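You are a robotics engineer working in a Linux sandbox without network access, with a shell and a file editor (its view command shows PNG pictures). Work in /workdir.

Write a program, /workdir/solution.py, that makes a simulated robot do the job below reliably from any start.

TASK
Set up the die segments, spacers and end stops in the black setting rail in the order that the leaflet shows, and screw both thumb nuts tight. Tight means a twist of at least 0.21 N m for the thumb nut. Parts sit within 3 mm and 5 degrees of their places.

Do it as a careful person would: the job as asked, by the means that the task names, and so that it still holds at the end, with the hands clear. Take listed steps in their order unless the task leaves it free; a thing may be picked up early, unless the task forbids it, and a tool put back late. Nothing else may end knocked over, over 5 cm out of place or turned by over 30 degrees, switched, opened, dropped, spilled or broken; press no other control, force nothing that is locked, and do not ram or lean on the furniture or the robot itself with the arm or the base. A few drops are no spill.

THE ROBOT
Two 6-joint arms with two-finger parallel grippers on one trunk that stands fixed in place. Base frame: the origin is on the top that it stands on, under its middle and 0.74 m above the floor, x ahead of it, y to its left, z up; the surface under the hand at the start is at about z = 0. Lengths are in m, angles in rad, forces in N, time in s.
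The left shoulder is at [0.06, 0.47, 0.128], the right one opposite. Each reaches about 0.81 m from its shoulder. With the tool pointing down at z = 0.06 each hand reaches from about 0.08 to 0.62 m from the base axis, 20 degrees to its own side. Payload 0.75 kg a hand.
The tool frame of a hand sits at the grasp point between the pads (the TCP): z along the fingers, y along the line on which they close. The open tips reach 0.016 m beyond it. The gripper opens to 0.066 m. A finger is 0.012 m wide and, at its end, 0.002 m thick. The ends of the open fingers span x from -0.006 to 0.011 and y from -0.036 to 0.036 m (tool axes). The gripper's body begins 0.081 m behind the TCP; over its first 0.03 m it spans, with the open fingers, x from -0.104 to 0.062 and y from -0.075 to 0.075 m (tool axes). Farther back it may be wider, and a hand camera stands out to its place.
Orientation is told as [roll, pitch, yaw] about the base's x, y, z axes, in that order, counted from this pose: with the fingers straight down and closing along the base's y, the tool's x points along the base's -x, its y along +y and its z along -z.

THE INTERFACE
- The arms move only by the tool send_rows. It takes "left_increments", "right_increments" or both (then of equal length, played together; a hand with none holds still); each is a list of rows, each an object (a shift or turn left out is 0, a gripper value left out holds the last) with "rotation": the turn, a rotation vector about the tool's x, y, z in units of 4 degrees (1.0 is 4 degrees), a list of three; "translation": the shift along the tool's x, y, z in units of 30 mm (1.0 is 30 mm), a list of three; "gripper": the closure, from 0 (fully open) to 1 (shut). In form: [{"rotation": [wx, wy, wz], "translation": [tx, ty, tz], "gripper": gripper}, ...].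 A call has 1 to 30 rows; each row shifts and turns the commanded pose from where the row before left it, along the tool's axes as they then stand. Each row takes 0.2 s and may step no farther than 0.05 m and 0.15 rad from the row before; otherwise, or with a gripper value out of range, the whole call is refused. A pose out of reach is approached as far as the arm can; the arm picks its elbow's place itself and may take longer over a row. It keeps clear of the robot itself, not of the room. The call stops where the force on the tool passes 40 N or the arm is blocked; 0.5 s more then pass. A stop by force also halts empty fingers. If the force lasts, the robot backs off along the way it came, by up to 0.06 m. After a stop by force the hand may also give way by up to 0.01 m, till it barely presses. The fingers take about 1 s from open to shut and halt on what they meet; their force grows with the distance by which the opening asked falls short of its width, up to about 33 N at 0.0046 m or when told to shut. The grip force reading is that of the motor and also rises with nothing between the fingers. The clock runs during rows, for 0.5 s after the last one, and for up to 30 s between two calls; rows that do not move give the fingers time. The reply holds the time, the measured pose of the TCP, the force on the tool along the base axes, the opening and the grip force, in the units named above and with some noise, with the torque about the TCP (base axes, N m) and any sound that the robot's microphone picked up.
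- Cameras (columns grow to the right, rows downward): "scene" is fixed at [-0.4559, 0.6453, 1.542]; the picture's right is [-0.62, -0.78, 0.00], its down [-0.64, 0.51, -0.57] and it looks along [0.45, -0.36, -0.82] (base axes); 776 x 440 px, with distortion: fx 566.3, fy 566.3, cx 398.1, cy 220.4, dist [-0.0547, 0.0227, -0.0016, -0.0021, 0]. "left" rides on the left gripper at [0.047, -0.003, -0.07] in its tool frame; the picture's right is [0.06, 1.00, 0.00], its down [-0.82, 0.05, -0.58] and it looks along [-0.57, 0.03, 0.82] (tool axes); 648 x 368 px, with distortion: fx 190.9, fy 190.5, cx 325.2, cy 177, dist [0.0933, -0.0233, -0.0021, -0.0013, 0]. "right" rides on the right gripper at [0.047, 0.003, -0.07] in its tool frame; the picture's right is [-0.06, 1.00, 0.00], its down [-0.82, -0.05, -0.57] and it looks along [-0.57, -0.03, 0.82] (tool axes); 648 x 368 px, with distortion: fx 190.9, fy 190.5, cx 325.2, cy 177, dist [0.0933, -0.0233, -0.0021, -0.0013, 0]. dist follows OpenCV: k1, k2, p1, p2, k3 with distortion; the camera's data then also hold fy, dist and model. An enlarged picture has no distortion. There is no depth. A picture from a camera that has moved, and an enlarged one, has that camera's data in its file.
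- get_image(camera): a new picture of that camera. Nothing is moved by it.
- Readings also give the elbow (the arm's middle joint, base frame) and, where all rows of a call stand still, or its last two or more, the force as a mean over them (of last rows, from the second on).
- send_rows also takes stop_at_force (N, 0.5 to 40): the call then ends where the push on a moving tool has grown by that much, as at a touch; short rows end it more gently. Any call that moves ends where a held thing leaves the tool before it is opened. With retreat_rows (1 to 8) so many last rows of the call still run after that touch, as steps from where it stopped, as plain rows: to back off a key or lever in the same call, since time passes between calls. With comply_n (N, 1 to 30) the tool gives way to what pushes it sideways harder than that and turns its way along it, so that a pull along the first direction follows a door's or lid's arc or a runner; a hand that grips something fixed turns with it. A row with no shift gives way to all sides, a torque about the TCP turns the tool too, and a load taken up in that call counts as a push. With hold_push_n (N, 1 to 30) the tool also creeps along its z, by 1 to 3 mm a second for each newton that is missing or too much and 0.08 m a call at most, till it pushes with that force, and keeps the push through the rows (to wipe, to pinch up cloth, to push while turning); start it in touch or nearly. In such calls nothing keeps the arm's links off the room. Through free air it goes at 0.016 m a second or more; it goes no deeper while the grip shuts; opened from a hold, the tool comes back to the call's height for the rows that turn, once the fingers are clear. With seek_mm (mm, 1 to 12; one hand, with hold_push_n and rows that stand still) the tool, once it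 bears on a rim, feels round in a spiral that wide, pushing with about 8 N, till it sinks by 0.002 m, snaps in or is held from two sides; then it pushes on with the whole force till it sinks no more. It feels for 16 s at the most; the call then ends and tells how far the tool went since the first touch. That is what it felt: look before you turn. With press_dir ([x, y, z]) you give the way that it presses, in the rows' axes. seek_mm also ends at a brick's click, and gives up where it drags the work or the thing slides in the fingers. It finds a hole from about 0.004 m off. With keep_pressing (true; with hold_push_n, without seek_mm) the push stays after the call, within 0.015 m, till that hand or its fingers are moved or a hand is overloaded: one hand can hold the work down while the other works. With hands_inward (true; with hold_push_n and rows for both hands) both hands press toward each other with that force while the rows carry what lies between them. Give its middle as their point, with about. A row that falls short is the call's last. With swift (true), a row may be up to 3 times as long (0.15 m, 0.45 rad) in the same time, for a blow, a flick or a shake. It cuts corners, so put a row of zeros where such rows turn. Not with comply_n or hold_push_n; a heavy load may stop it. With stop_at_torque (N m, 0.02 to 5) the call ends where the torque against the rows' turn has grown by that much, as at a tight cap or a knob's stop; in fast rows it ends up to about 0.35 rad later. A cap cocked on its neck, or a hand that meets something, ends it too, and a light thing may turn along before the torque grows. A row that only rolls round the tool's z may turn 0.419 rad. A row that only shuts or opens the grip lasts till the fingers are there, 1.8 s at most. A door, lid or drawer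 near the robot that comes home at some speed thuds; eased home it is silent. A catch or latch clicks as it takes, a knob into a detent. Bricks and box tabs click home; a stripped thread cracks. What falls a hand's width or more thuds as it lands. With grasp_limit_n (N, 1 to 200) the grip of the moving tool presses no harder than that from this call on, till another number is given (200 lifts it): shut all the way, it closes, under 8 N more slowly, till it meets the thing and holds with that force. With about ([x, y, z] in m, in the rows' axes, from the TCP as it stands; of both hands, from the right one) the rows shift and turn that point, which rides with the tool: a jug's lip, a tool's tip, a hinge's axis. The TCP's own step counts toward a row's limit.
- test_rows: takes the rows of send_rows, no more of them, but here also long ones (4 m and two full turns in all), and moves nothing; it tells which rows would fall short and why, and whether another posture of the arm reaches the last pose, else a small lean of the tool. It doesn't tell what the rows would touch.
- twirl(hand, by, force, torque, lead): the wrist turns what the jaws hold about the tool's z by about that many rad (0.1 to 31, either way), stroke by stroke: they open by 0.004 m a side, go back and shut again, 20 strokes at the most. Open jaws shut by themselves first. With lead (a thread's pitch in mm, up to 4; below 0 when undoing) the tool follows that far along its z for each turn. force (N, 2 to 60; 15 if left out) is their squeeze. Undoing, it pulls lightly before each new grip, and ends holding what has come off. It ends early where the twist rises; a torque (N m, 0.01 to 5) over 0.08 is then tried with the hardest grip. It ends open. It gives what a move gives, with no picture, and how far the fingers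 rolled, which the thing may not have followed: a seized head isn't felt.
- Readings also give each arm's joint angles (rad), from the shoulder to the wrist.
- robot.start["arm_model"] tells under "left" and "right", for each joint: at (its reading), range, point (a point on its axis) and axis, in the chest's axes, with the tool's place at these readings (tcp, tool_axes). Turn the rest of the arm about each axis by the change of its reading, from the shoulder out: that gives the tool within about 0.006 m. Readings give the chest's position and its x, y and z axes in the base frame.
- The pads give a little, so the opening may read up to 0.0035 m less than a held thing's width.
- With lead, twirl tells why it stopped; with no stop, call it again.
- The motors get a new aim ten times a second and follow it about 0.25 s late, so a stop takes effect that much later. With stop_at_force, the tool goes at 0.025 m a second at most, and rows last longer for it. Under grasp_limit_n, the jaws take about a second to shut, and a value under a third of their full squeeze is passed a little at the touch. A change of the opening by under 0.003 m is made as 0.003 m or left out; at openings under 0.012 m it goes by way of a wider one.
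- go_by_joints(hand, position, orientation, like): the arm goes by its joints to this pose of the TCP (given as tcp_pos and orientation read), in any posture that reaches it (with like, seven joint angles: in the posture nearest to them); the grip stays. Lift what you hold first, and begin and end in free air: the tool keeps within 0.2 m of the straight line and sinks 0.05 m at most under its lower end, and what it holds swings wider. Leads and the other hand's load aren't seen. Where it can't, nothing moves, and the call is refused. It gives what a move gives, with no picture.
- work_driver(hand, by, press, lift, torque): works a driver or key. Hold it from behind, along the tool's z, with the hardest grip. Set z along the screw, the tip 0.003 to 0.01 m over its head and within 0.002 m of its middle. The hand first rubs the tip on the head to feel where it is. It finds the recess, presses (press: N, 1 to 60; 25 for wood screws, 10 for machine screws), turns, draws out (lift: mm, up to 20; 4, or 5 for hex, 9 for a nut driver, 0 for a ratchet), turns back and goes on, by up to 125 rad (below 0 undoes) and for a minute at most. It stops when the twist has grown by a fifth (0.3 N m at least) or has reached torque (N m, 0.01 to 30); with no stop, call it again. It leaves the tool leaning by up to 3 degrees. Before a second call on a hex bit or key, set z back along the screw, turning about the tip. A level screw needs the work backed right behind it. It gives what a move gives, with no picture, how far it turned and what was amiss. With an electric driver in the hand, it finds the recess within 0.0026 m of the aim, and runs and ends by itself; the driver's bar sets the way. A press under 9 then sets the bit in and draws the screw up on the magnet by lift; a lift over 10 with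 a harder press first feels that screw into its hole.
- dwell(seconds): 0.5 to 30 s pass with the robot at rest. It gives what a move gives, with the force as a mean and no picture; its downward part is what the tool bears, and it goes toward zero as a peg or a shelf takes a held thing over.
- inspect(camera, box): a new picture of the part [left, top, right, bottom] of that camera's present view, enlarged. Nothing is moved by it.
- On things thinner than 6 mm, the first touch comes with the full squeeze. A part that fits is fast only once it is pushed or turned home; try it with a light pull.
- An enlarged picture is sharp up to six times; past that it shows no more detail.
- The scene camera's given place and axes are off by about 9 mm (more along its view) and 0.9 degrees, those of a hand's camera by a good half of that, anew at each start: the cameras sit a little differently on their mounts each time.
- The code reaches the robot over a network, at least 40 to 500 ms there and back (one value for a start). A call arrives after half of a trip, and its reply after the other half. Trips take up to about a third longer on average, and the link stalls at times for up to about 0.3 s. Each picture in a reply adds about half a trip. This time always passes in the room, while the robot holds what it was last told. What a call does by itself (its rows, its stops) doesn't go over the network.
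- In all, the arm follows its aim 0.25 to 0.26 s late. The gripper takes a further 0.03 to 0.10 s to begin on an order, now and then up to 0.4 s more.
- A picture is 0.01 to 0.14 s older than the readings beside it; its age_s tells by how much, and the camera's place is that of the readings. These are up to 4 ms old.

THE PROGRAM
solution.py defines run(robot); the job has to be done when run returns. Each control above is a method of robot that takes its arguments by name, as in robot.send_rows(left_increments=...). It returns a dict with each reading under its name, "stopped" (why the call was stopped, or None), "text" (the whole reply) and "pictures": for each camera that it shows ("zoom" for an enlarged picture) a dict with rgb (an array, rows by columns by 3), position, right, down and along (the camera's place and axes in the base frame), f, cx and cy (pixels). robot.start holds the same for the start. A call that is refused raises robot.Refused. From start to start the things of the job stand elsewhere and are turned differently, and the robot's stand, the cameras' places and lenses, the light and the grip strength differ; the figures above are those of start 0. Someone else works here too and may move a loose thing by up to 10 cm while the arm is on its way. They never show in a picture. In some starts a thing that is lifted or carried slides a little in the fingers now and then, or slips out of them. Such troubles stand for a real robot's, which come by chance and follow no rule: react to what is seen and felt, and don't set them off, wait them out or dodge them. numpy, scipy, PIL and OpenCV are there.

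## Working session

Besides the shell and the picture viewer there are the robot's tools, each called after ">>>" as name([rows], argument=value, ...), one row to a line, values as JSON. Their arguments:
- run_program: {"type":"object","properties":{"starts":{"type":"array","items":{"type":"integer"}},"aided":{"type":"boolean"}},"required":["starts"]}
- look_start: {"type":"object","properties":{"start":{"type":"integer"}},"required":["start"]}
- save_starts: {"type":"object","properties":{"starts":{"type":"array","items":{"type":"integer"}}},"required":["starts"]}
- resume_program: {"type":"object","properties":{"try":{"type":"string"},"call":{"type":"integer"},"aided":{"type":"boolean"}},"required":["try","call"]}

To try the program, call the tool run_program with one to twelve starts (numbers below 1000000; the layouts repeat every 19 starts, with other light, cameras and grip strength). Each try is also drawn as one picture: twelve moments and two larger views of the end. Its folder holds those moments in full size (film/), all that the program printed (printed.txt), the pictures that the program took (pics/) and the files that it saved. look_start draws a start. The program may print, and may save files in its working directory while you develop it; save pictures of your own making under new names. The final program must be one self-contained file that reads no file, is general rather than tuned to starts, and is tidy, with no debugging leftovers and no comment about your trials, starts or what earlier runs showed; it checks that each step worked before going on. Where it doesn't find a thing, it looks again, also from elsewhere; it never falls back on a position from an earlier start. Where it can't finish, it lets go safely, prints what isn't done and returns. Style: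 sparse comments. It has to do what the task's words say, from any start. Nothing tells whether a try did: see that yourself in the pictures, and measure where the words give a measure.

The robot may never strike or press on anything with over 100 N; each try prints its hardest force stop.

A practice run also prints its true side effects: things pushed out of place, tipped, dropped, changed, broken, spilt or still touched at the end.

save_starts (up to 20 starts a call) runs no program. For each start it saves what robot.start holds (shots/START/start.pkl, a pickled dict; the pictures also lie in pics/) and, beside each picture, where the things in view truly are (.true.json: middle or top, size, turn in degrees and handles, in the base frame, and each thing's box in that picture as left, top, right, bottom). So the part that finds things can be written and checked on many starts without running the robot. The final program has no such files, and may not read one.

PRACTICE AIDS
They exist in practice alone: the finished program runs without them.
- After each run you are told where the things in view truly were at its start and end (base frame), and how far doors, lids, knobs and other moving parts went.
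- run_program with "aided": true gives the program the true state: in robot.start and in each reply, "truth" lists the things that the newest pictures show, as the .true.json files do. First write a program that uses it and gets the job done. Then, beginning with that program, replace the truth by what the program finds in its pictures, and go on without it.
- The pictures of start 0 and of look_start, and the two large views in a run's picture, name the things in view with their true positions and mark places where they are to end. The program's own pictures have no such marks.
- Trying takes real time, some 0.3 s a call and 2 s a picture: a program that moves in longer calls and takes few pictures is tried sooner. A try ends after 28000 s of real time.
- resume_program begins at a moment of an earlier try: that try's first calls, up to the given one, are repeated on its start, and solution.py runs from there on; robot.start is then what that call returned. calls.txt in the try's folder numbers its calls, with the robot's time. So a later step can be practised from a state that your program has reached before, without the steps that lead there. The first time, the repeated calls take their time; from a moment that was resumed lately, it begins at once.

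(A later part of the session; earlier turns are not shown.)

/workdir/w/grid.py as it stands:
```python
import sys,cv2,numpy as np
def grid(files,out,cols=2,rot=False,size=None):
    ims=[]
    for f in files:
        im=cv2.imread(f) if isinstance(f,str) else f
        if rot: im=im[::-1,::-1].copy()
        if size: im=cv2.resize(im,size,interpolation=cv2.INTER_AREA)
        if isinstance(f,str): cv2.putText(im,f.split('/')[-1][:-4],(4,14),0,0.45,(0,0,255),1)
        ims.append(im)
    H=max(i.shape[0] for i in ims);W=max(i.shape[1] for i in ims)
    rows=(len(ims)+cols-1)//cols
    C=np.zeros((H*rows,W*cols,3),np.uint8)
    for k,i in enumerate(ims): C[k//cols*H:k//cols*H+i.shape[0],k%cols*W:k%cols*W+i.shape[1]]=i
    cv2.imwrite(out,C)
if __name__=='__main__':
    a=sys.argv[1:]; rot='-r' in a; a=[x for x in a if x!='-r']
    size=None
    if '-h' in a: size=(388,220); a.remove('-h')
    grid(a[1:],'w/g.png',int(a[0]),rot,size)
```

```bash
cd /workdir && cat w/src/j_job.py w/dev.py w/lib.py w/sm.py w/lg.py; ls runs | tail -30; df -h /workdir | tail -1
```

```text
# ---------------------------------------------------------------- the job

THREAD_LENGTH, STROKE = 8.0, 5.4
TWIST_AIMED, TWIST_NEEDED = 0.39, 0.3


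class Place:
    def __init__(self, shape, x, z, play):
        self.shape, self.T, self.play = shape, pose((x, 0, z)), play
        self.tight = shape is not NUT

    def error(self, part):
        """The part's offset from this place, and its angle to it."""
        flips = [pose(R=turn(z=yaw)) for yaw in (0, np.pi)]
        angle = np.arccos(min(part.T[2, 2], 1)) if self.shape is NUT else norm(rotvec(part.T @ flips)).min()
        return part.middle - at(self.T, self.shape.middle), angle

    def holds(self, part, play=None):
        offset, angle = self.error(part)
        return part.shape is self.shape and (np.abs(offset) < (play or self.play, 2.5, 2.5)).all() and angle < 4.5 * DEG


def lay_out(order):
    """The places in the rail, in the order in which the leaflet fills them."""
    row = []
    for colour, lengths in order:
        row += [SPACER] * bool(row) + [DIES[colour, length] for length in lengths]
    places, x = [], 18 - STUD_X
    for shape, gaps in zip(row, np.linspace(0.6, 1.8, len(row))):
        length = np.ptp(shape.bounds[:, 0])
        places.append(Place(shape, x + gaps + length / 2, 13, min(3 - gaps, 2)))
        x += length
    left, right = ([Place(STOP, x, 20, 2.5), Place(NUT, x, 74, 2.5)] for x in (-STUD_X, STUD_X))
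    return left + places + right


def holds(arm):
    return abs(arm.opening + 1 - grip_width(arm.held.shape, inv(arm.held.T))) < 3.5


def twist_firmly(arm):
    """Turns on in small steps with the full grip; gives the twist that was reached."""
    arm.shut()
    twists = [0.0]
    while len(twists) < 8 and np.mean(twists[-2:]) < TWIST_AIMED:
        arm.roll(0.035)
        twists.append(arm.twist if arm.opening > 25 else 0.0)
    log('  twists', *twists[1:], 'opening', arm.opening)  #D
    return np.mean(twists[-2:])


class Job(Bench):
    def refit(self, part, views, slack=(3, 3, 0.7, 0.01, 0.01, 0.1)):
        """Measures a part afresh; tells whether it is still about where it was."""
        fit = Fit(part.shape, part.T, views, self.known(part), slack, (4, 2, 1, 0.6))
        log_fit('refit', fit, part, views, self.known(part))  #D
        if fit.support > 0.38 and fit.count > 40:
            part.T = fit.T
            return True
        return False

    def lose(self, part):
        self.parts.remove(part)
        self.scene = part.middle
        raise Failed(f"the {part.shape.name} is not where it was")

    def measure_held(self, arm, slack):
        """Finds how the part sits in the fingers."""
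        shape = arm.held.shape
        if not holds(arm):
            raise Failed(f"the {shape.name} is not properly in the fingers")
        guess = Body(shape, arm.tool @ arm.held.T)
        view = arm.photo(guess.middle, 0.85 * shape.radius + 5)
        tool = arm.cal.tool(view.q)
        guess, pad = Body(shape, tool @ arm.held.T), at(tool, PAD_DEPTH * EZ)
        steps = lattice(spread(-slack, slack, 1.5), [0], spread(-slack, slack, 1.5), [0],
                        spread(-0.04 * slack, 0.04 * slack, 0.04), [0])
        moves = tool @ np.array([nudge(np.eye(4), step, PAD_DEPTH * EZ) for step in steps]) @ inv(tool)
        fits = [Fit(shape, T, [view], (), (3, 0.5, 3, 0.02, 0.1, 0.02), (2, 1.2, 0.7, 0.4), pad, tool[:3, :3])
                for T in [guess.T] + best_poses(guess, moves, [view], 3.0, 3)]
        fit = max(fits, key=lambda fit: fit.support + 0.03 * (fit is fits[0]))
        log_fit('held', fit, guess, [view], (), tool)  #D
        if fit.support < 0.25:
            raise Failed(f"the {shape.name} is not seen in the fingers")
        arm.held = Body(shape, inv(tool) @ fit.T)

    def opening_for(self, part, grip):
        """The opening that leaves the fingers most room on both sides."""
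        width, obstacles = grip_width(part.shape, grip), self.obstacles(part)
        return width + max((24, 18, 14, 10, 7, 5), key=lambda extra: min(
            clearances(at(part.T @ grip, hand_cloud(width + extra)), obstacles).min(), 0.7 * extra))

    def take_hold(self, arm, part, grip):
        self.scene = part.middle
        self.travel(arm, above(arm, backed_off(part.T @ grip, 32)))
        for gone in self.vanished([arm.photo()]):
            self.scene = gone.middle
            raise Failed(f"the {gone.shape.name} was moved")
        arm.glide(backed_off(part.T @ grip, 32), pace=20)
        if not self.refit(part, [arm.photo(part.middle, part.shape.radius + 4)]):
            self.lose(part)
        tool = part.T @ grip
        self.tried.append(tool)
        arm.open(self.opening_for(part, grip))
        arm.settle(backed_off(tool, 28), 16 * EZ, 1.5, 4)
        arm.glide(tool, pace=8)
        miss = arm.settle(tool, PAD_DEPTH * EZ, 1.0, 1.5, 6)
        if norm(miss) > 4:
            raise Failed(f"the fingers did not get round the {part.shape.name}")
        arm.shut()
        log('  gripped', arm.opening, grip_width(part.shape, grip))  #D
        self.parts.remove(part)
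        arm.held = Body(part.shape, inv(grip))
        if not holds(arm):
            arm.open(self.opening_for(part, grip))
            arm.held = None
            raise Failed(f"the fingers missed the {part.shape.name}")
        arm.friction.forget(0.006)

    def release(self, arm):
        """Opens the fingers where the part stands; gives the part."""
        part = Body(arm.held.shape, arm.tool @ arm.held.T)
        arm.open(self.opening_for(part, inv(arm.held.T)))
        arm.held = None
        arm.friction.forget(0.006)
        self.parts.append(part)
        return part

    def step_back(self, arm, part):
        """Draws the hand off a part and checks how it stands."""
        arm.glide(backed_off(arm.tool, 32))
        arm.open()
        if not self.refit(part, [arm.photo(part.middle, part.shape.radius + 4)], (3, 3, 1, 0.03, 0.03, 0.1)):
            self.lose(part)

    def hover(self, arm, T):
        """Brings the held part to a little over the pose T and measures its seat in the fingers again."""
        self.scene = T[:3, 3]
        self.travel(arm, above(arm, pose(12 * EZ) @ T @ inv(arm.held.T)))
        arm.glide(pose(12 * EZ) @ T @ inv(arm.held.T), pace=16)
        self.measure_held(arm, 6)

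    def steer(self, arm, T, across, height, tries=8, free=True):
        return arm.settle(T @ inv(arm.held.T), arm.held.T[:3, 3], across, height, tries, free)

    def set_down(self, arm, T):
        self.hover(arm, pose(4 * EZ) @ T)
        self.steer(arm, pose(4 * EZ) @ T, 3, 1.5)
        arm.glide(pose(-1.5 * EZ) @ T @ inv(arm.held.T), pace=3, free=False)
        log('  set down', apart(arm.tool @ arm.held.T, T) / [1, 1, 1, DEG, DEG, DEG])  #D
        part = self.release(arm)
        part.T = pose((part.middle - at(T, part.shape.middle)) * (1, 1, 0)) @ T
        self.step_back(arm, part)

    def enter(self, arm, mouth):
        """Dips the held part into an opening, feeling round for it; tells whether it went in."""
        self.steer(arm, pose(2.5 * EZ) @ mouth, 0.6, 1.2)
        for radius in (0, 1.0, 1.8):
            if radius:
                arm.glide(*(pose(p) @ mouth @ inv(arm.held.T) for p in circle(radius, -2.5, 10)), free=False)
                log('  wiggled', radius, (arm.tool @ arm.held.T - mouth)[:3, 3])  #D
            if self.steer(arm, pose(-6 * EZ) @ mouth, 3, 2.5, 2, False)[2] > -3.5:
                return True
        return False

    def slide_home(self, arm, home):
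        """Slides the held part along the slot to its place and lets go."""
        lead = 0.0
        for attempt in range(6):
            arm.glide(pose(lead * EX) @ home @ inv(arm.held.T), pace=4, free=False)
            miss = (home - arm.tool @ arm.held.T)[:3, 3]
            log('    settle', miss, lead)  #D
            if abs(miss[0]) < 0.7 and (miss[2] > -1.5 or attempt):
                break
            lead = np.clip(lead + 0.4 * miss[0], -3, 3)
        part = self.release(arm)
        part.T = pose(-miss[0] * EX) @ home
        self.step_back(arm, part)
        log('  PLACED', part.shape.name, part.middle - at(home, part.shape.middle))  #D

    def insert(self, arm, home):
        """Lowers the held part into the rail's slot or over a stud."""
        shape = arm.held.shape
        on_stud = shape in (STOP, NUT)
        mouth = pose((0, 0, STUD_TOP - home[2, 3]) if on_stud else (2.5, 0, 15)) @ home
        self.hover(arm, pose(3 * EZ) @ mouth)
        for _ in range(4):
            if self.enter(arm, mouth):
                break
            arm.glide(pose(10 * EZ) @ mouth @ inv(arm.held.T))
            self.measure_held(arm, 6)
        else:
            raise Failed(f"the {shape.name} does not go in")
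        if not on_stud:
            arm.glide(pose((2, 0, 1)) @ home @ inv(arm.held.T), pace=6, free=False)
            return self.slide_home(arm, home)
        rest = pose(THREAD_LENGTH * (shape is NUT) * EZ) @ home
        self.steer(arm, pose(-EZ) @ rest, 3, 2.5, 4, False)
        part = self.release(arm)
        part.T = rest
        self.step_back(arm, part)
        log('  PLACED', shape.name, part.T[:3, 3] - rest[:3, 3])  #D

    def nut_height(self, arm, nut):
        view = arm.photo(nut.middle, 24)
        T = best_poses(nut, np.array([pose(z * EZ) for z in spread(-6, 6, 0.5)]), [view], 3.0)[0]
        fit = Fit(NUT, T, [view], (), (1, 1, 3, 0.02, 0.02, 0.01), (2, 1, 0.5))
        log_fit('nut', fit, nut, [view], ())  #D
        if fit.support < 0.45:
            self.lose(nut)
        return fit.T[2, 3]

    def tighten(self, place, nut):
        """Runs a nut down its stud with a light grip, then twists it tight with a firm one."""
        self.scene = nut.middle
        arm = min(self.arms, key=lambda arm: norm(arm.base - nut.middle))
        flange = inv(arm.tool) @ arm.cal.flange(arm.q)

        def around_nut():
            q = arm.cal.joints(pose((place.T[0, 3], 0, nut.T[2, 3] + 22), DOWN) @ inv(flange))
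            return arm.cal.tool(np.r_[q[:5], -STROKE / 2])

        self.travel(arm, above(arm, around_nut()))
        arm.open(44)
        for _ in range(16):
            if norm(arm.settle(around_nut(), flange[:3, 3], 1.3, 1.6)) > 4:
                raise Failed("the fingers did not get round the thumb nut")
            nut.T = pose((place.T[0, 3], 0, self.nut_height(arm, nut)))
            left = nut.T[2, 3] - place.T[2, 3]
            squeeze, pace = (14, 0.4) if left > 2.2 else (22, 0.19)
            arm.shut(squeeze)
            stopped = arm.roll(STROKE, pace, stop_at_torque=0.15)
            log('  stroke', left, stopped, arm.q[5], arm.twist, arm.opening)  #D
            if arm.opening < 25:
                raise Failed("the fingers slid off the thumb nut")
            if left < 2.2 and stopped and arm.q[5] < STROKE / 2 - 0.3 or left < 0.3 and not stopped:
                place.tight = twist_firmly(arm) > TWIST_NEEDED and self.nut_height(arm, nut) < place.T[2, 3] + 1.5
            arm.open(44)
            if place.tight:
                return self.step_back(arm, nut)
            arm.roll(-STROKE / 2 - arm.q[5])
        raise Failed("the thumb nut does not come tight")

    def fill(self, place):
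        """Moves a fitting part one step on: to its place, or to where it can be regripped."""
        part = min(self.loose_parts(place), key=lambda part: -1000 if norm(place.error(part)[0]) < 25 else part.middle[0])
        log('FILL', place.shape.name, place.T[:3, 3], 'from', part.middle, 'up', part.T[:3, 2])  #D
        offset, angle = place.error(part)
        if part.shape is NUT and norm(offset[:2]) < 3 and offset[2] < THREAD_LENGTH + 3 and angle < 0.3:
            return self.tighten(place, part)
        route = Route(self.arms, part.shape, place.T, self.obstacles(part))
        for arm, grip in route.pickings(part.T):
            if sum(norm(apart(part.T @ grip, tool) / [8, 8, 8, 0.3, 0.3, 0.3]) < 1 for tool in self.tried) < 2:
                break
        else:
            raise Failed(f"the {part.shape.name} cannot be gripped")
        self.take_hold(arm, part, grip)
        if part.shape not in (STOP, NUT) and place.holds(part, 12) and abs(grip[1, 1]) > 0.9:
            arm.held.T = inv(arm.tool) @ part.T
            return self.slide_home(arm, pose(-place.error(part)[0][0] * EX) @ part.T)
        self.rise(arm)
        self.measure_held(arm, 6)
        T, home = route.destination(arm)
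        log('  to', T[:3, 3], T[:3, 2], home)  #D
        if home:
            self.insert(arm, T)
        else:
            self.set_down(arm, T)

    def empty_hands(self):
        """Puts down on the table whatever is still held after a mishap."""
        for arm in self.arms:
            if arm.held and arm.opening > 6:
                self.rise(arm)
                spot = min(free_spots(self.arms, self.obstacles()), key=lambda spot: abs(norm(spot - arm.base) - 380))
                tool = arm.tool
                tool = arm.eased(pose(spot + 60 * EZ, tool[:3, :3]))
                self.travel(arm, above(arm, tool))
                points = at(tool, np.r_[hand_cloud(FULL_OPENING), at(arm.held.T, arm.held.shape.cloud)])
                arm.glide(pose((2 - points[:, 2].min()) * EZ) @ tool, pace=6, free=False)
            if arm.held:
                arm.held, self.scene = None, arm.tool[:3, 3]
                arm.open()
            self.rise(arm)

    def look_again(self):
        self.search(self.look_round(np.r_[self.scene[:2], 30]))
        if self.missing():
            self.search(self.survey())

    def audit(self):
        """Measures all that stands in the rail afresh."""
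        views = [view for x in (-125, -42, 42, 125) for view in self.look_round(np.array([x, 0, 55.0]), 1)]
        for part in [part for part in self.parts if any(place.holds(part) for place in self.places)]:
            if not self.refit(part, views[1::2], (2, 1, 1, 0.03, 0.03, 0.03)):
                self.lose(part)
        log('  AUDIT', np.array([min((place.error(part)[0][0] for part in self.parts if part.shape is place.shape), key=abs) for place in self.places]))  #D

    def unfinished(self):
        return [place for place in self.places if not (place.tight and any(map(place.holds, self.parts)))]

    def prepare(self):
        views = self.explore()
        self.places = lay_out((("yellow", (40, 15, 25)), ("blue", (25, 40, 15)), ("green", (15, 25, 40))))
        self.wanted = Counter(place.shape for place in self.places)
        self.tried, self.scene = [], np.zeros(3)
        self.search(views)

    def loose_parts(self, place):
        return [part for part in self.parts if part.shape is place.shape
                and not any(other.holds(part, 12) for other in self.places if other is not place)]

    def work(self):
        """Fills the places in turn until an audit finds all in order, or no more headway is made."""
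        troubled, fewest, patience = False, np.inf, 0
        for _ in range(STEPS):
            checkpoint(self)  #D
            if len(self.unfinished()) < fewest:
                fewest, patience, self.tried = len(self.unfinished()), 24, []
            patience -= 1
            if patience < 0:
                break
            try:
                if troubled:
                    self.empty_hands()
                    self.look_again()
                    troubled = False
                elif not self.unfinished():
                    self.audit()
                    if not self.unfinished():
                        break
                elif self.loose_parts(self.unfinished()[0]):
                    self.fill(self.unfinished()[0])
                else:
                    self.search(self.survey())
                    patience -= 8
            except Failed as trouble:
                log('TROUBLE', trouble)  #D
                troubled = True
        for arm in self.arms:
            self.park(arm)
        log('END', [place.shape.name for place in self.unfinished()])  #D


# ================================================================ development only
import pickle, time, traceback, os
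np.set_printoptions(suppress=True,linewidth=200,precision=1,legacy='1.25')
DEV=dict(n=0,t=0.,f=None,t0=time.time(),on=False)
def log(*a):
    s=f"{DEV['n']:4} {DEV['t']:5.0f} "+' '.join(f'{x:.2f}' if isinstance(x,float) else ' '.join(str(x).split()).replace('[ ','[').replace(' ]',']') if not isinstance(x,str) else x for x in a)
    if DEV['on']:
        with open('log.txt','a') as f: f.write(s+'\n')
    else: print(s)
class _P(pickle.Pickler):
    def persistent_id(s,o):
        if isinstance(o,Shape):
            if o.name=='fingers': return ('f',float(np.round(2*(o.corners[0][0,1]+.15),3)))
            return ('s',_shapes().index(o))
        if o is DEV.get('robot',s): return ('r',)
        if isinstance(o,type) and globals().get(o.__name__) is o and o.__module__==Shape.__module__: return ('c',o.__name__)
class _U(pickle.Unpickler):
    def persistent_load(s,p):
        return {'f':lambda:make_fingers(p[1]),'s':lambda:_shapes()[p[1]],'r':lambda:DEV.get('robot'),'c':lambda:globals()[p[1]]}[p[0]]()
def _shapes(): return PARTS+[RAIL.shape,RACKS[0].shape,RACKS[1].shape,LEAFLET,POST,PEDESTAL,STRANGER,UPPER_LINK,LOWER_LINK,PALM,FIXTURE]
def dump(o,f):
    with open(f,'wb') as h: _P(h).dump(o)
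def undump(f): return _U(open(f,'rb')).load()
def log_call(arm,control,args,r):
    DEV['n']+=1; DEV['t']=r.get('time',DEV['t'])
    if r.get('stopped') or 'out of reach' in r['text']: log('  STOP',control,r['stopped'],r['text'][:200].replace('\n',' | '))
    for l in r['text'].split('\n'):
        if 'sound' in l.lower() or 'heard' in l.lower(): log('  SOUND',l)
    if r.get('truth'): DEV['truth']=r['truth']
    with open('calls.log','a') as f: f.write(f"{DEV['n']} {DEV['t']} {arm.side} {control} {np.round(arm.tool[:3,3],2).tolist()} q {np.round(arm.q,4).tolist()} c {np.round(unchain(inv(arm.shoulder)@arm.command),4).tolist()} w {arm.opening:.1f} {r.get(arm.side+'_gripper_force')} F {arm.force.tolist()}\n")
def log_view(arm,v):
    v.n=DEV['n']; DEV['W']=arm.cal.base@inv(arm.shoulder); d=dict(v.__dict__); d['rgb']=cv2.imencode('.jpg',v.rgb,[cv2.IMWRITE_JPEG_QUALITY,99,cv2.IMWRITE_JPEG_SAMPLING_FACTOR,cv2.IMWRITE_JPEG_SAMPLING_FACTOR_444])[1]
    d['valid']=None if v.valid is None else np.packbits(v.valid); d['tool']=arm.cal.tool(v.q); d['held']=arm.held; d['side']=arm.side
    dump(d,f'v{v.n:04}.pk')
def load_view(f):
    v=View.__new__(View); v.__dict__=undump(f); v.rgb=cv2.imdecode(v.rgb,1)
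    if v.valid is not None: v.valid=np.unpackbits(v.valid).reshape(v.rgb.shape[:2]).astype(bool)
    return v
def overlay(v,bodies,others=(),gamma=.65):
    im=(255*(v.rgb[...,::-1]/255.)**gamma).astype(np.uint8).copy()
    for b,col in zip(bodies,((0,255,255),(255,0,255),(255,255,0))):
        for u in edge_points(v,b,others,5)[1]: cv2.circle(im,(int(round(u[0])),int(round(u[1]))),int(v.valid is None and b is bodies[0]),col,-1)
    return im[::-1,::-1]
def log_fit(kind,fit,guess,views,others,tool=np.eye(4)):
    R=tool[:3,:3]
    log('   ',kind,fit.shape.name[:9],'n',fit.count,'sup',float(fit.support),'moved',(fit.middle-guess.middle)@R,rotvec(fit.T@inv(guess.T))@R/DEG,'at',fit.middle)
    if DEV['on']:
        cv2.imwrite(f'o{views[0].n:04}_{kind}.jpg',overlay(views[0],[fit],others))
        dump(dict(fit=Body(fit.shape,fit.T),guess=Body(guess.shape,guess.T),others=[Body(b.shape,b.T) for b in others],views=[v.n for v in views]),f'f{views[0].n:04}_{kind}.pk')
def log_identify(m,views,best,leaning):
    if best is None: return log('    identify none',m,leaning)
    riv=max([g.merit for g in best.fits if g.shape is not best.shape or norm(g.middle-best.middle)>3],default=0); del best.fits
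    log('    identify',best.shape.name[:9],best.middle,'up',best.T[:3,2],'sup',float(best.support),'paint',float(best.paint),'merit',int(best.merit),'rival',float(riv/best.merit),leaning)
def log_rail(job,arm):
    v=arm.photo(); o=job.parts+[Body(arm.held.shape,arm.tool@arm.held.T,1)]; p=(arm.tool@arm.held.T)[:3,3]
    f=Fit(RAIL.shape,np.eye(4),[v],o,[2]*3+[.01]*3,(3,1.5,.8),p)
    log('    rail n',f.count,'sup',float(f.support),at(f.T,p)-p,rotvec(f.T)/DEG); cv2.imwrite(f'o{v.n:04}_rail.jpg',overlay(v,[f],o))
def checkpoint(job):
    dump(job,f"c{DEV['n']:04}.pk"); log('CHECKPOINT real',int(time.time()-DEV['t0']),'cpu',int(time.process_time()))
def run(robot):
    DEV.update(robot=robot,on=True); cv2.setNumThreads(1)
    try:
        if RESUME:
            job=undump(RESUME); DEV['n']=int(RESUME[-7:-3])
            for a in job.arms: a.note(robot.start)
        else:
            job=Job(robot); job.prepare()
        job.work()
    except Exception:
        log(traceback.format_exc())
    print('\n'*3000)
import glob,pickle,sys,time
sys.path.insert(0,'/workdir/w')
from grid import grid
for _f in sorted(glob.glob('/workdir/w/src/*.py')):
    exec(compile(open(_f).read(),_f,'exec'))
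np.set_printoptions(suppress=True,linewidth=170,precision=2)
cv2.setNumThreads(1)
def unpack(d,valid):
    v=View.__new__(View)
    v.rgb=cv2.imdecode(d['rgb'],1); v.f=d['f']; v.centre=d['centre']; v.size=d['size']; v.valid=valid if d['wide'] else None
    v.T=d['T']; v.q=d['q']; v.table=d['table']
    S={'upper arm':UPPER_LINK,'forearm':LOWER_LINK,'palm':PALM}
    v.screens=[Body(S[n] if n in S else make_fingers(d.get('opening',66)),T,m) for n,T,m in d['screens']]
    return v
LEN={'short':15,'middle':25,'long':40,'longest':60}
def shape_of(name):
    w=name.split()
    if w[0] in LEN: return DIES[w[1],LEN[w[0]]]
    return {'spacer':SPACER,'end':STOP,'thumb':NUT}.get(w[0])
def load(s):
    f=sorted(glob.glob(f'/workdir/runs/*_start{s}/survey.pkl'))[-1]
    D=pickle.load(open(f,'rb'))
    D['wide']=[[unpack(d,D['valid']) for d in l] for l in D['wide']]
    D['zoom']=[unpack(d,D['valid']) for d in D['zoom']]
    D['things']=[(shape_of(t['name']),at(D['W'],np.array(t['centre'])*1000),t) for t in D['truth'] if shape_of(t['name'])]
    return D
def draw(v,bodies,col=(0,255,255),im=None,gamma=0.7,others=()):
    if im is None: im=(255*(v.rgb[...,::-1]/255.)**gamma).astype(np.uint8).copy()
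    for b in bodies:
        p,uv,n=edge_points(v,b,[o for o in others if o is not b],3)
        for u in uv: im[int(round(u[1])),int(round(u[0]))]=col
    return im
exec(compile(open('/workdir/w/dev.py').read(),'/workdir/w/dev.py','exec'))
import sys,glob,re
# one-glance summary of runs
for d in sorted(glob.glob(f'/workdir/runs/{sys.argv[1]}*'),key=lambda d:int(d.split('start')[1])):
    try: L=open(d+'/log.txt').read().split('\n')
    except Exception: continue
    P=[re.search(r'\[\s*(\S+)',l)[1] for l in L if 'PLACED' in l]
    print('==',d.split('/')[-1],'placed',len(P),'setdowns',sum('set down' in l for l in L),'wiggles',sum('wiggled' in l for l in L),([l for l in L if 'CHECKP' in l] or [''])[-1].replace('CHECKPOINT',''))
    k=0
    for l in L:
        if re.search('TROUBLE|SOUND|twists|AUDIT|END|Error|vanished',l) or ' STOP ' in l and 'torque grew' not in l and 'left the tool' not in l:
            k+=1
            if k<14 or 'END' in l: print('  ',re.sub(' +',' ',l).replace('; the commanded pose is now the measured one','').replace(' mm die segment','')[:130])
import sys,re
# compact log: runs of settle lines are shown as their count and last miss
L=open(sys.argv[1] if '/' in sys.argv[1] else f'/workdir/runs/{sys.argv[1]}/log.txt').read().split('\n')
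a,b=(int(sys.argv[2]),int(sys.argv[3])) if len(sys.argv)>3 else (0,1e9)
run=[];n=0
for l in L:
    m=re.match(r' *(\d+) +\d+ ',l); n=int(m[1]) if m else n
    if not a<=n<=b: continue
    if ' settle ' in l: run.append(re.search(r'\[.*?\]',l)[0]); continue
    if run: print(f'{"":14}settle',' '.join(run)); run=[]
    if 'identify' in l and n<60 or 'CHECKP' in l or l.startswith('    ~') or not l: continue
    print(re.sub(r'  +','  ',l)[:200])
003_start1
004_start2
004_start3
005_start2
005_start3
006_start9
007_start0
008_start10
008_start12
008_start14
008_start16
008_start4
008_start8
009_start1
009_start2
010_start2
011_start0
011_start1
011_start2
011_start4
012_start1
012_start10
012_start3
012_start5
012_start6
012_start7
012_start8
012_start9
013_start1
014_start16
/dev/vda        252G  3.8G   78G   5% /
```

```bash
cd /workdir && ls runs/012_start8 | grep -v '^[vcof][0-9]' ; ls runs/012_start8/film | head -20; cat w/vv.py w/q4.py; ls w
```

```text
calls.log
calls.txt
film
film.png
log.txt
pics
printed.txt
solution.py
00_0s.png
01_51s.png
02_132s.png
03_188s.png
04_292s.png
05_443s.png
06_683s.png
07_892s.png
08_1103s.png
09_1305s.png
10_1611s.png
11_1903s.png
# show stored views: vv.py RUN cols n...
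exec(open('/workdir/w/lib.py').read())
import subprocess
R='/workdir/runs/'+sys.argv[1]+'/'; ims=[]
for n in sys.argv[3:]:
    o=glob.glob(R+f'o{int(n):04}_*.jpg')
    im=cv2.imread(o[0]) if o else overlay(load_view(R+f'v{int(n):04}.pk'),[])
    cv2.imwrite(f'/tmp/{n}.png',im); ims.append(f'/tmp/{n}.png')
subprocess.run(['python3','/workdir/w/grid.py',sys.argv[2]]+ims)
exec(open('/workdir/w/lib.py').read())
import subprocess
# q4.py RUN x y z radius from to : crops round a point
R='/workdir/runs/'+sys.argv[1]+'/'; p=np.array([float(a) for a in sys.argv[2:5]]); rad=float(sys.argv[5]); a,b=int(sys.argv[6]),int(sys.argv[7])
vs=[load_view(f) for f in sorted(glob.glob(R+'v*.pk')) if a<=int(f[-7:-3])<=b]
vs=[v for v in vs if v.sees(p+8*sphere(8)).all()]
vs.sort(key=lambda v:-v.f/norm(p-v.eye)); ch=[]
for v in vs:
    if all(unit(v.eye-p)@unit(c.eye-p)<.97 for c in ch): ch.append(v)
ims=[]
for v in ch[:int(sys.argv[8]) if len(sys.argv)>8 else 6]:
    u=v.project(p); r=rad*v.f/norm(p-v.eye); M=np.array([[180/r,0,180-u[0]*180/r],[0,180/r,180-u[1]*180/r]])
    im=cv2.warpAffine((255*(v.rgb[...,::-1]/255.)**.6).astype(np.uint8),M,(360,360),flags=cv2.INTER_CUBIC)
    cv2.imwrite(f'/tmp/{v.n}.png',im[::-1,::-1]); ims.append(f'/tmp/{v.n}.png')
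subprocess.run(['python3','/workdir/w/grid.py','3']+ims)
005_start2.cam
005_start2.cam2
005_start3.cam
005_start3.cam2
D.pkl
base.py
c1.py
c2.py
d1.py
dev.py
f1.py
f2.py
f3.py
f4.py
g.png
geo.py
grid.py
h.png
k1.py
k2.py
k3.py
kin.pkl
lg.py
lib.py
m0.png
m1.png
m1.py
m2.png
m3.png
mk.sh
mont.py
o1
o2
p1.py
plot.py
prof
q1.py
q2.py
q3.py
q4.py
q5.py
q6.py
q7.py
q8.py
q9.py
ref.pkl
s1.py
s2.py
s3.py
s4.py
s5.py
sm.py
src
t_survey.py
top.txt
tr.py
v1.py
v2.py
vv.py
```

View /workdir/start0/pics/000_scene.png

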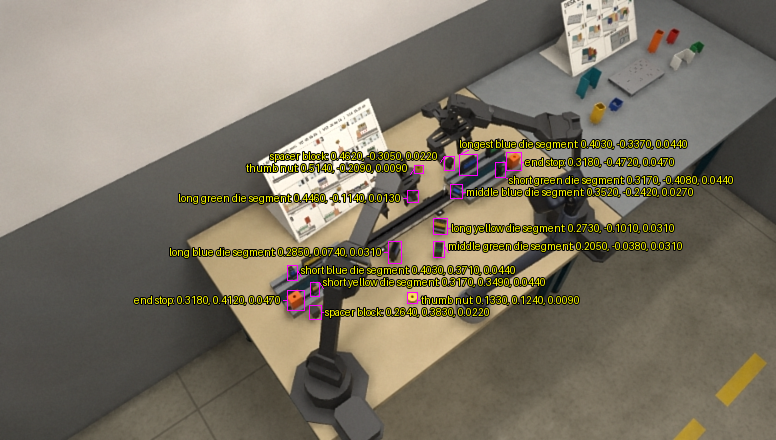

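```bash
cd /workdir && export OMP_NUM_THREADS=1 OPENBLAS_NUM_THREADS=1; grep -h "end stop" runs/012_start{3,8}/log.txt | grep -E "refit|held" | cut -c1-150 | head -40
```

```text
  57   124     refit end stop n 194 sup 0.89 moved [-0.7 -0.3 0.] [-0. 0.3 -0.1] at [-442.2 -42.7 47.2]
  63   131     held end stop n 204 sup 0.91 moved [-1. 0.1 -0.] [-0.3 0.5 -0.1] at [-441.9 -42.3 138.8]
  66   136     held end stop n 206 sup 0.84 moved [-0.2 0. 0.] [-0.1 -0.2 0.] at [-161.4 0.9 133.4]
  77   147     refit end stop n 183 sup 0.89 moved [-0.8 -0.2 0.1] [-0.1 -0.3 -0.1] at [-160.6 -0.2 47.1]
 570   806     refit end stop n 203 sup 0.95 moved [0.5 -0.5 0.3] [-0.4 0.1 0.1] at [442.5 -42.7 47.5]
 578   815     held end stop n 208 sup 0.94 moved [-0.1 0. -1.4] [-0.1 -0.2 0.1] at [443.1 -41.7 138.7]
 581   820     held end stop n 207 sup 0.90 moved [-0.4 -0.1 -0.3] [0.2 -0.7 0.] at [161.3 0. 135.6]
 589   829     refit end stop n 128 sup 0.93 moved [-0.2 -0.1 0.7] [0.1 0.6 -0.] at [159.6 -0.1 47.6]
 717  1032     refit end stop n 95 sup 0.89 moved [0.3 0.1 -0.2] [0.2 0.2 -0.1] at [-160.3 -0.1 46.9]
 717  1032     refit end stop n 100 sup 0.92 moved [1. -0.3 0.2] [0.2 -0.6 -0.] at [160.6 -0.4 47.8]
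  57   134     refit end stop n 199 sup 0.91 moved [0.8 0.4 -0.4] [0.1 -0.5 -1.3] at [-442. -42.4 46.9]
  66   145     held end stop n 208 sup 0.90 moved [-0.4 0.1 -1.7] [-0.3 -0.5 -0.1] at [-442.9 -41.7 138.2]
  69   150     held end stop n 206 sup 0.87 moved [-0.3 0. 0.1] [-0. -0.3 0.] at [-162.7 2.1 136.2]
  79   162     refit end stop n 187 sup 0.87 moved [-0.7 -0.3 0.6] [0. -0.3 0.4] at [-160.5 -0.3 47.5]
 628  1040     refit end stop n 201 sup 0.94 moved [-0.1 0.2 -0.3] [-0. 0. 0.] at [441.9 -42.2 47.1]
 639  1054     held end stop n 205 sup 0.93 moved [-0.1 0. -0.2] [-0.1 -0.3 0.] at [444.1 -46.8 135.1]
 642  1062     held end stop n 223 sup 0.88 moved [-0.2 -0.1 0.1] [0. -0.2 -0.2] at [162.7 3.2 137.7]
 653  1077     refit end stop n 181 sup 0.16 moved [-1.1 0.3 -0.1] [0.1 0.4 -0.7] at [158.7 0.3 46.9]
```

```bash
cd /workdir && export OMP_NUM_THREADS=1 OPENBLAS_NUM_THREADS=1; python3 w/lg.py 012_start8 620 680 | cut -c1-170; python3 w/q4.py 012_start8 125 0 92 45 654 760 6
```

```text
 623  1030  refit green 40  n 222 sup 0.86 moved [-0. 0. -0.2] [0.1 -0. 0.1] at [119.3 0. 43.3]
 623  1030  PLACED green 40 mm die segment [-0.7 0. -0.2]
 623  1030 FILL end stop [159.8 0. 20.] from [442. -42.3 47.4] up [-0. -0. 1.]
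 623  1030  picking right cost 0.40 0.92 grip z [0. 0. -1.] y [0. 1. 0.]
 628  1040  refit end stop n 201 sup 0.94 moved [-0.1 0.2 -0.3] [-0. 0. 0.] at [441.9 -42.2 47.1]
              settle [3. -1.9 -0.6] [1.3 -1.3 -0.5] [-0. -0.9 -0.2] [2.5 -0.9 -0.5] [2.5 -0.6 -0.1] [1.1 -0.7 -0.1] [2.7 0.5 -0.1] [0.4 0.7 -0.1]
 637  1051  gripped 25.80 26.00
 639  1054  held end stop n 205 sup 0.93 moved [-0.1 0. -0.2] [-0.1 -0.3 0.] at [444.1 -46.8 135.1]
 639  1054  to [159.8 0. 20.] [0. 0. 1.] True
 642  1062  held end stop n 223 sup 0.88 moved [-0.2 -0.1 0.1] [0. -0.2 -0.2] at [162.7 3.2 137.7]
              settle [-2.8 -3.6 -16.4] [-1.4 0.6 1.8] [0.4 -0.6 -1.1] [0.4 -0.6 -9.6] [-0.2 -2. 1.] [-0.2 -2. -66.] [13.8 -2.6 -22.5] [13.7 -2.7 -22.] [13.3 -2.7 -22.] [1
 653  1077  refit end stop n 181 sup 0.16 moved [-1.1 0.3 -0.1] [0.1 0.4 -0.7] at [158.7 0.3 46.9]
 653  1077 TROUBLE the end stop is not where it was
 663  1091  identify end stop [151.6 85.2 45.7] up [0. -0. -1.] sup 0.03 paint 0.05 merit -9408 rival 1.12 upright
 663  1091  identify end stop [139.2 1. 67.7] up [0. 0. 1.] sup 0.23 paint 0.62 merit -5050 rival 1.36 upright
 663  1091  identify spacer [237.5 6.8 36.7] up [0. -0. 1.] sup 0.18 paint -0.06 merit -2006 rival 1.05 upright
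 663  1091  stock 17 missing ['end stop'] strangers [(array([160.7, 79. , 59.8]), 40.5), (array([152.4, 16.8, 61.5]), 37.5), (array([253.8, -4.6, 40.7]), 40.5)]
 672  1107  stock 17 missing ['end stop'] strangers []
```

View /workdir/w/g.png

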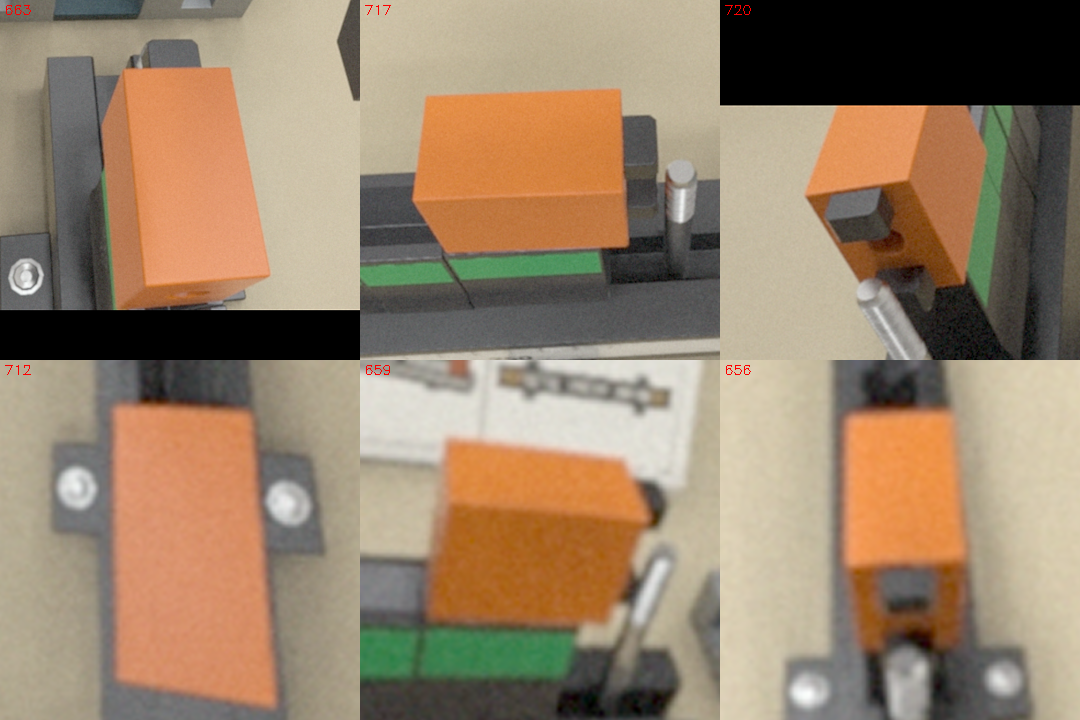

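```bash
cd /workdir && for s in 3 6 7 9 10; do echo "== $s"; grep -E "stroke|twists" runs/012_start$s/log.txt | awk '($3=="twists") || ($4<2.3)' | cut -c1-110; done; ls shots | wc -l
```

```text
== 3
 141   256   stroke 2.14 False 2.69 0.07 27.40
 147   270   stroke 1.15 True 2.51 -0.05 27.40
 153   279   stroke 0.33 True -2.62 -0.16 29.50
 161   286   twists 0.20 0.20 0.15 0.15 0.10 0.10 -0.01 opening 28.40
 168   294   stroke 0.27 True -2.16 -0.34 25.90
 176   302   twists 0.10 0.29 0.00 0.00 0.00 0.00 0.00 opening 20.50
 183   309   stroke 0.33 True -2.25 -0.23 27.40
 188   314   twists 0.16 0.35 0.40 0.46 opening 27.00
 688   991   stroke 1.66 True 2.60 -0.02 27.40
 694   999   stroke 0.18 True -2.66 -0.05 28.40
 698  1003   twists 0.34 0.44 0.42 opening 28.40
== 6
 150   264   stroke 1.78 False 2.68 0.19 27.30
 157   273   stroke 0.92 True -2.57 -0.03 28.20
 160   276   twists 0.42 0.50 opening 27.60
 610   848   stroke 1.38 False 2.69 0.01 27.30
 617   858   stroke 0.48 True -2.24 -0.03 27.30
 620   860   twists 0.42 0.47 opening 27.00
== 7
 142   248   stroke 1.63 True 2.61 -0.10 27.40
 148   256   stroke 0.96 True -2.67 -0.12 29.20
 156   262   twists 0.33 0.40 0.37 0.34 0.35 0.33 0.24 opening 29.20
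 162   267   stroke 0.51 True -2.68 -0.07 28.30
 166   271   twists 0.32 0.44 0.36 opening 28.10
 595   845   stroke 1.81 False 2.68 0.03 27.10
 601   855   stroke 0.61 True -1.67 -0.15 27.60
 609   861   twists 0.32 0.35 0.34 0.31 0.26 0.46 0.51 opening 26.90
== 9
 147   249   stroke 2.26 False 2.70 0.08 27.50
 153   263   stroke 1.33 True 2.35 -0.27 27.50
 158   267   twists 0.22 0.34 0.41 0.45 opening 26.90
 620   852   stroke 1.39 False 2.68 0.12 27.50
 625   859   stroke 0.58 True -2.53 -0.03 29.10
 629   862   twists 0.31 0.38 0.45 opening 28.50
== 10
 141   276   stroke 1.84 False 2.69 0.07 27.30
 147   286   stroke 0.62 True -2.00 -0.09 27.60
 150   288   twists 0.38 0.43 opening 27.30
 659  1051   stroke 1.57 True 2.67 -0.13 29.00
 664  1059   stroke 0.60 True -2.33 -0.25 27.30
 668  1063   twists 0.21 0.35 0.47 opening 26.90
20
```

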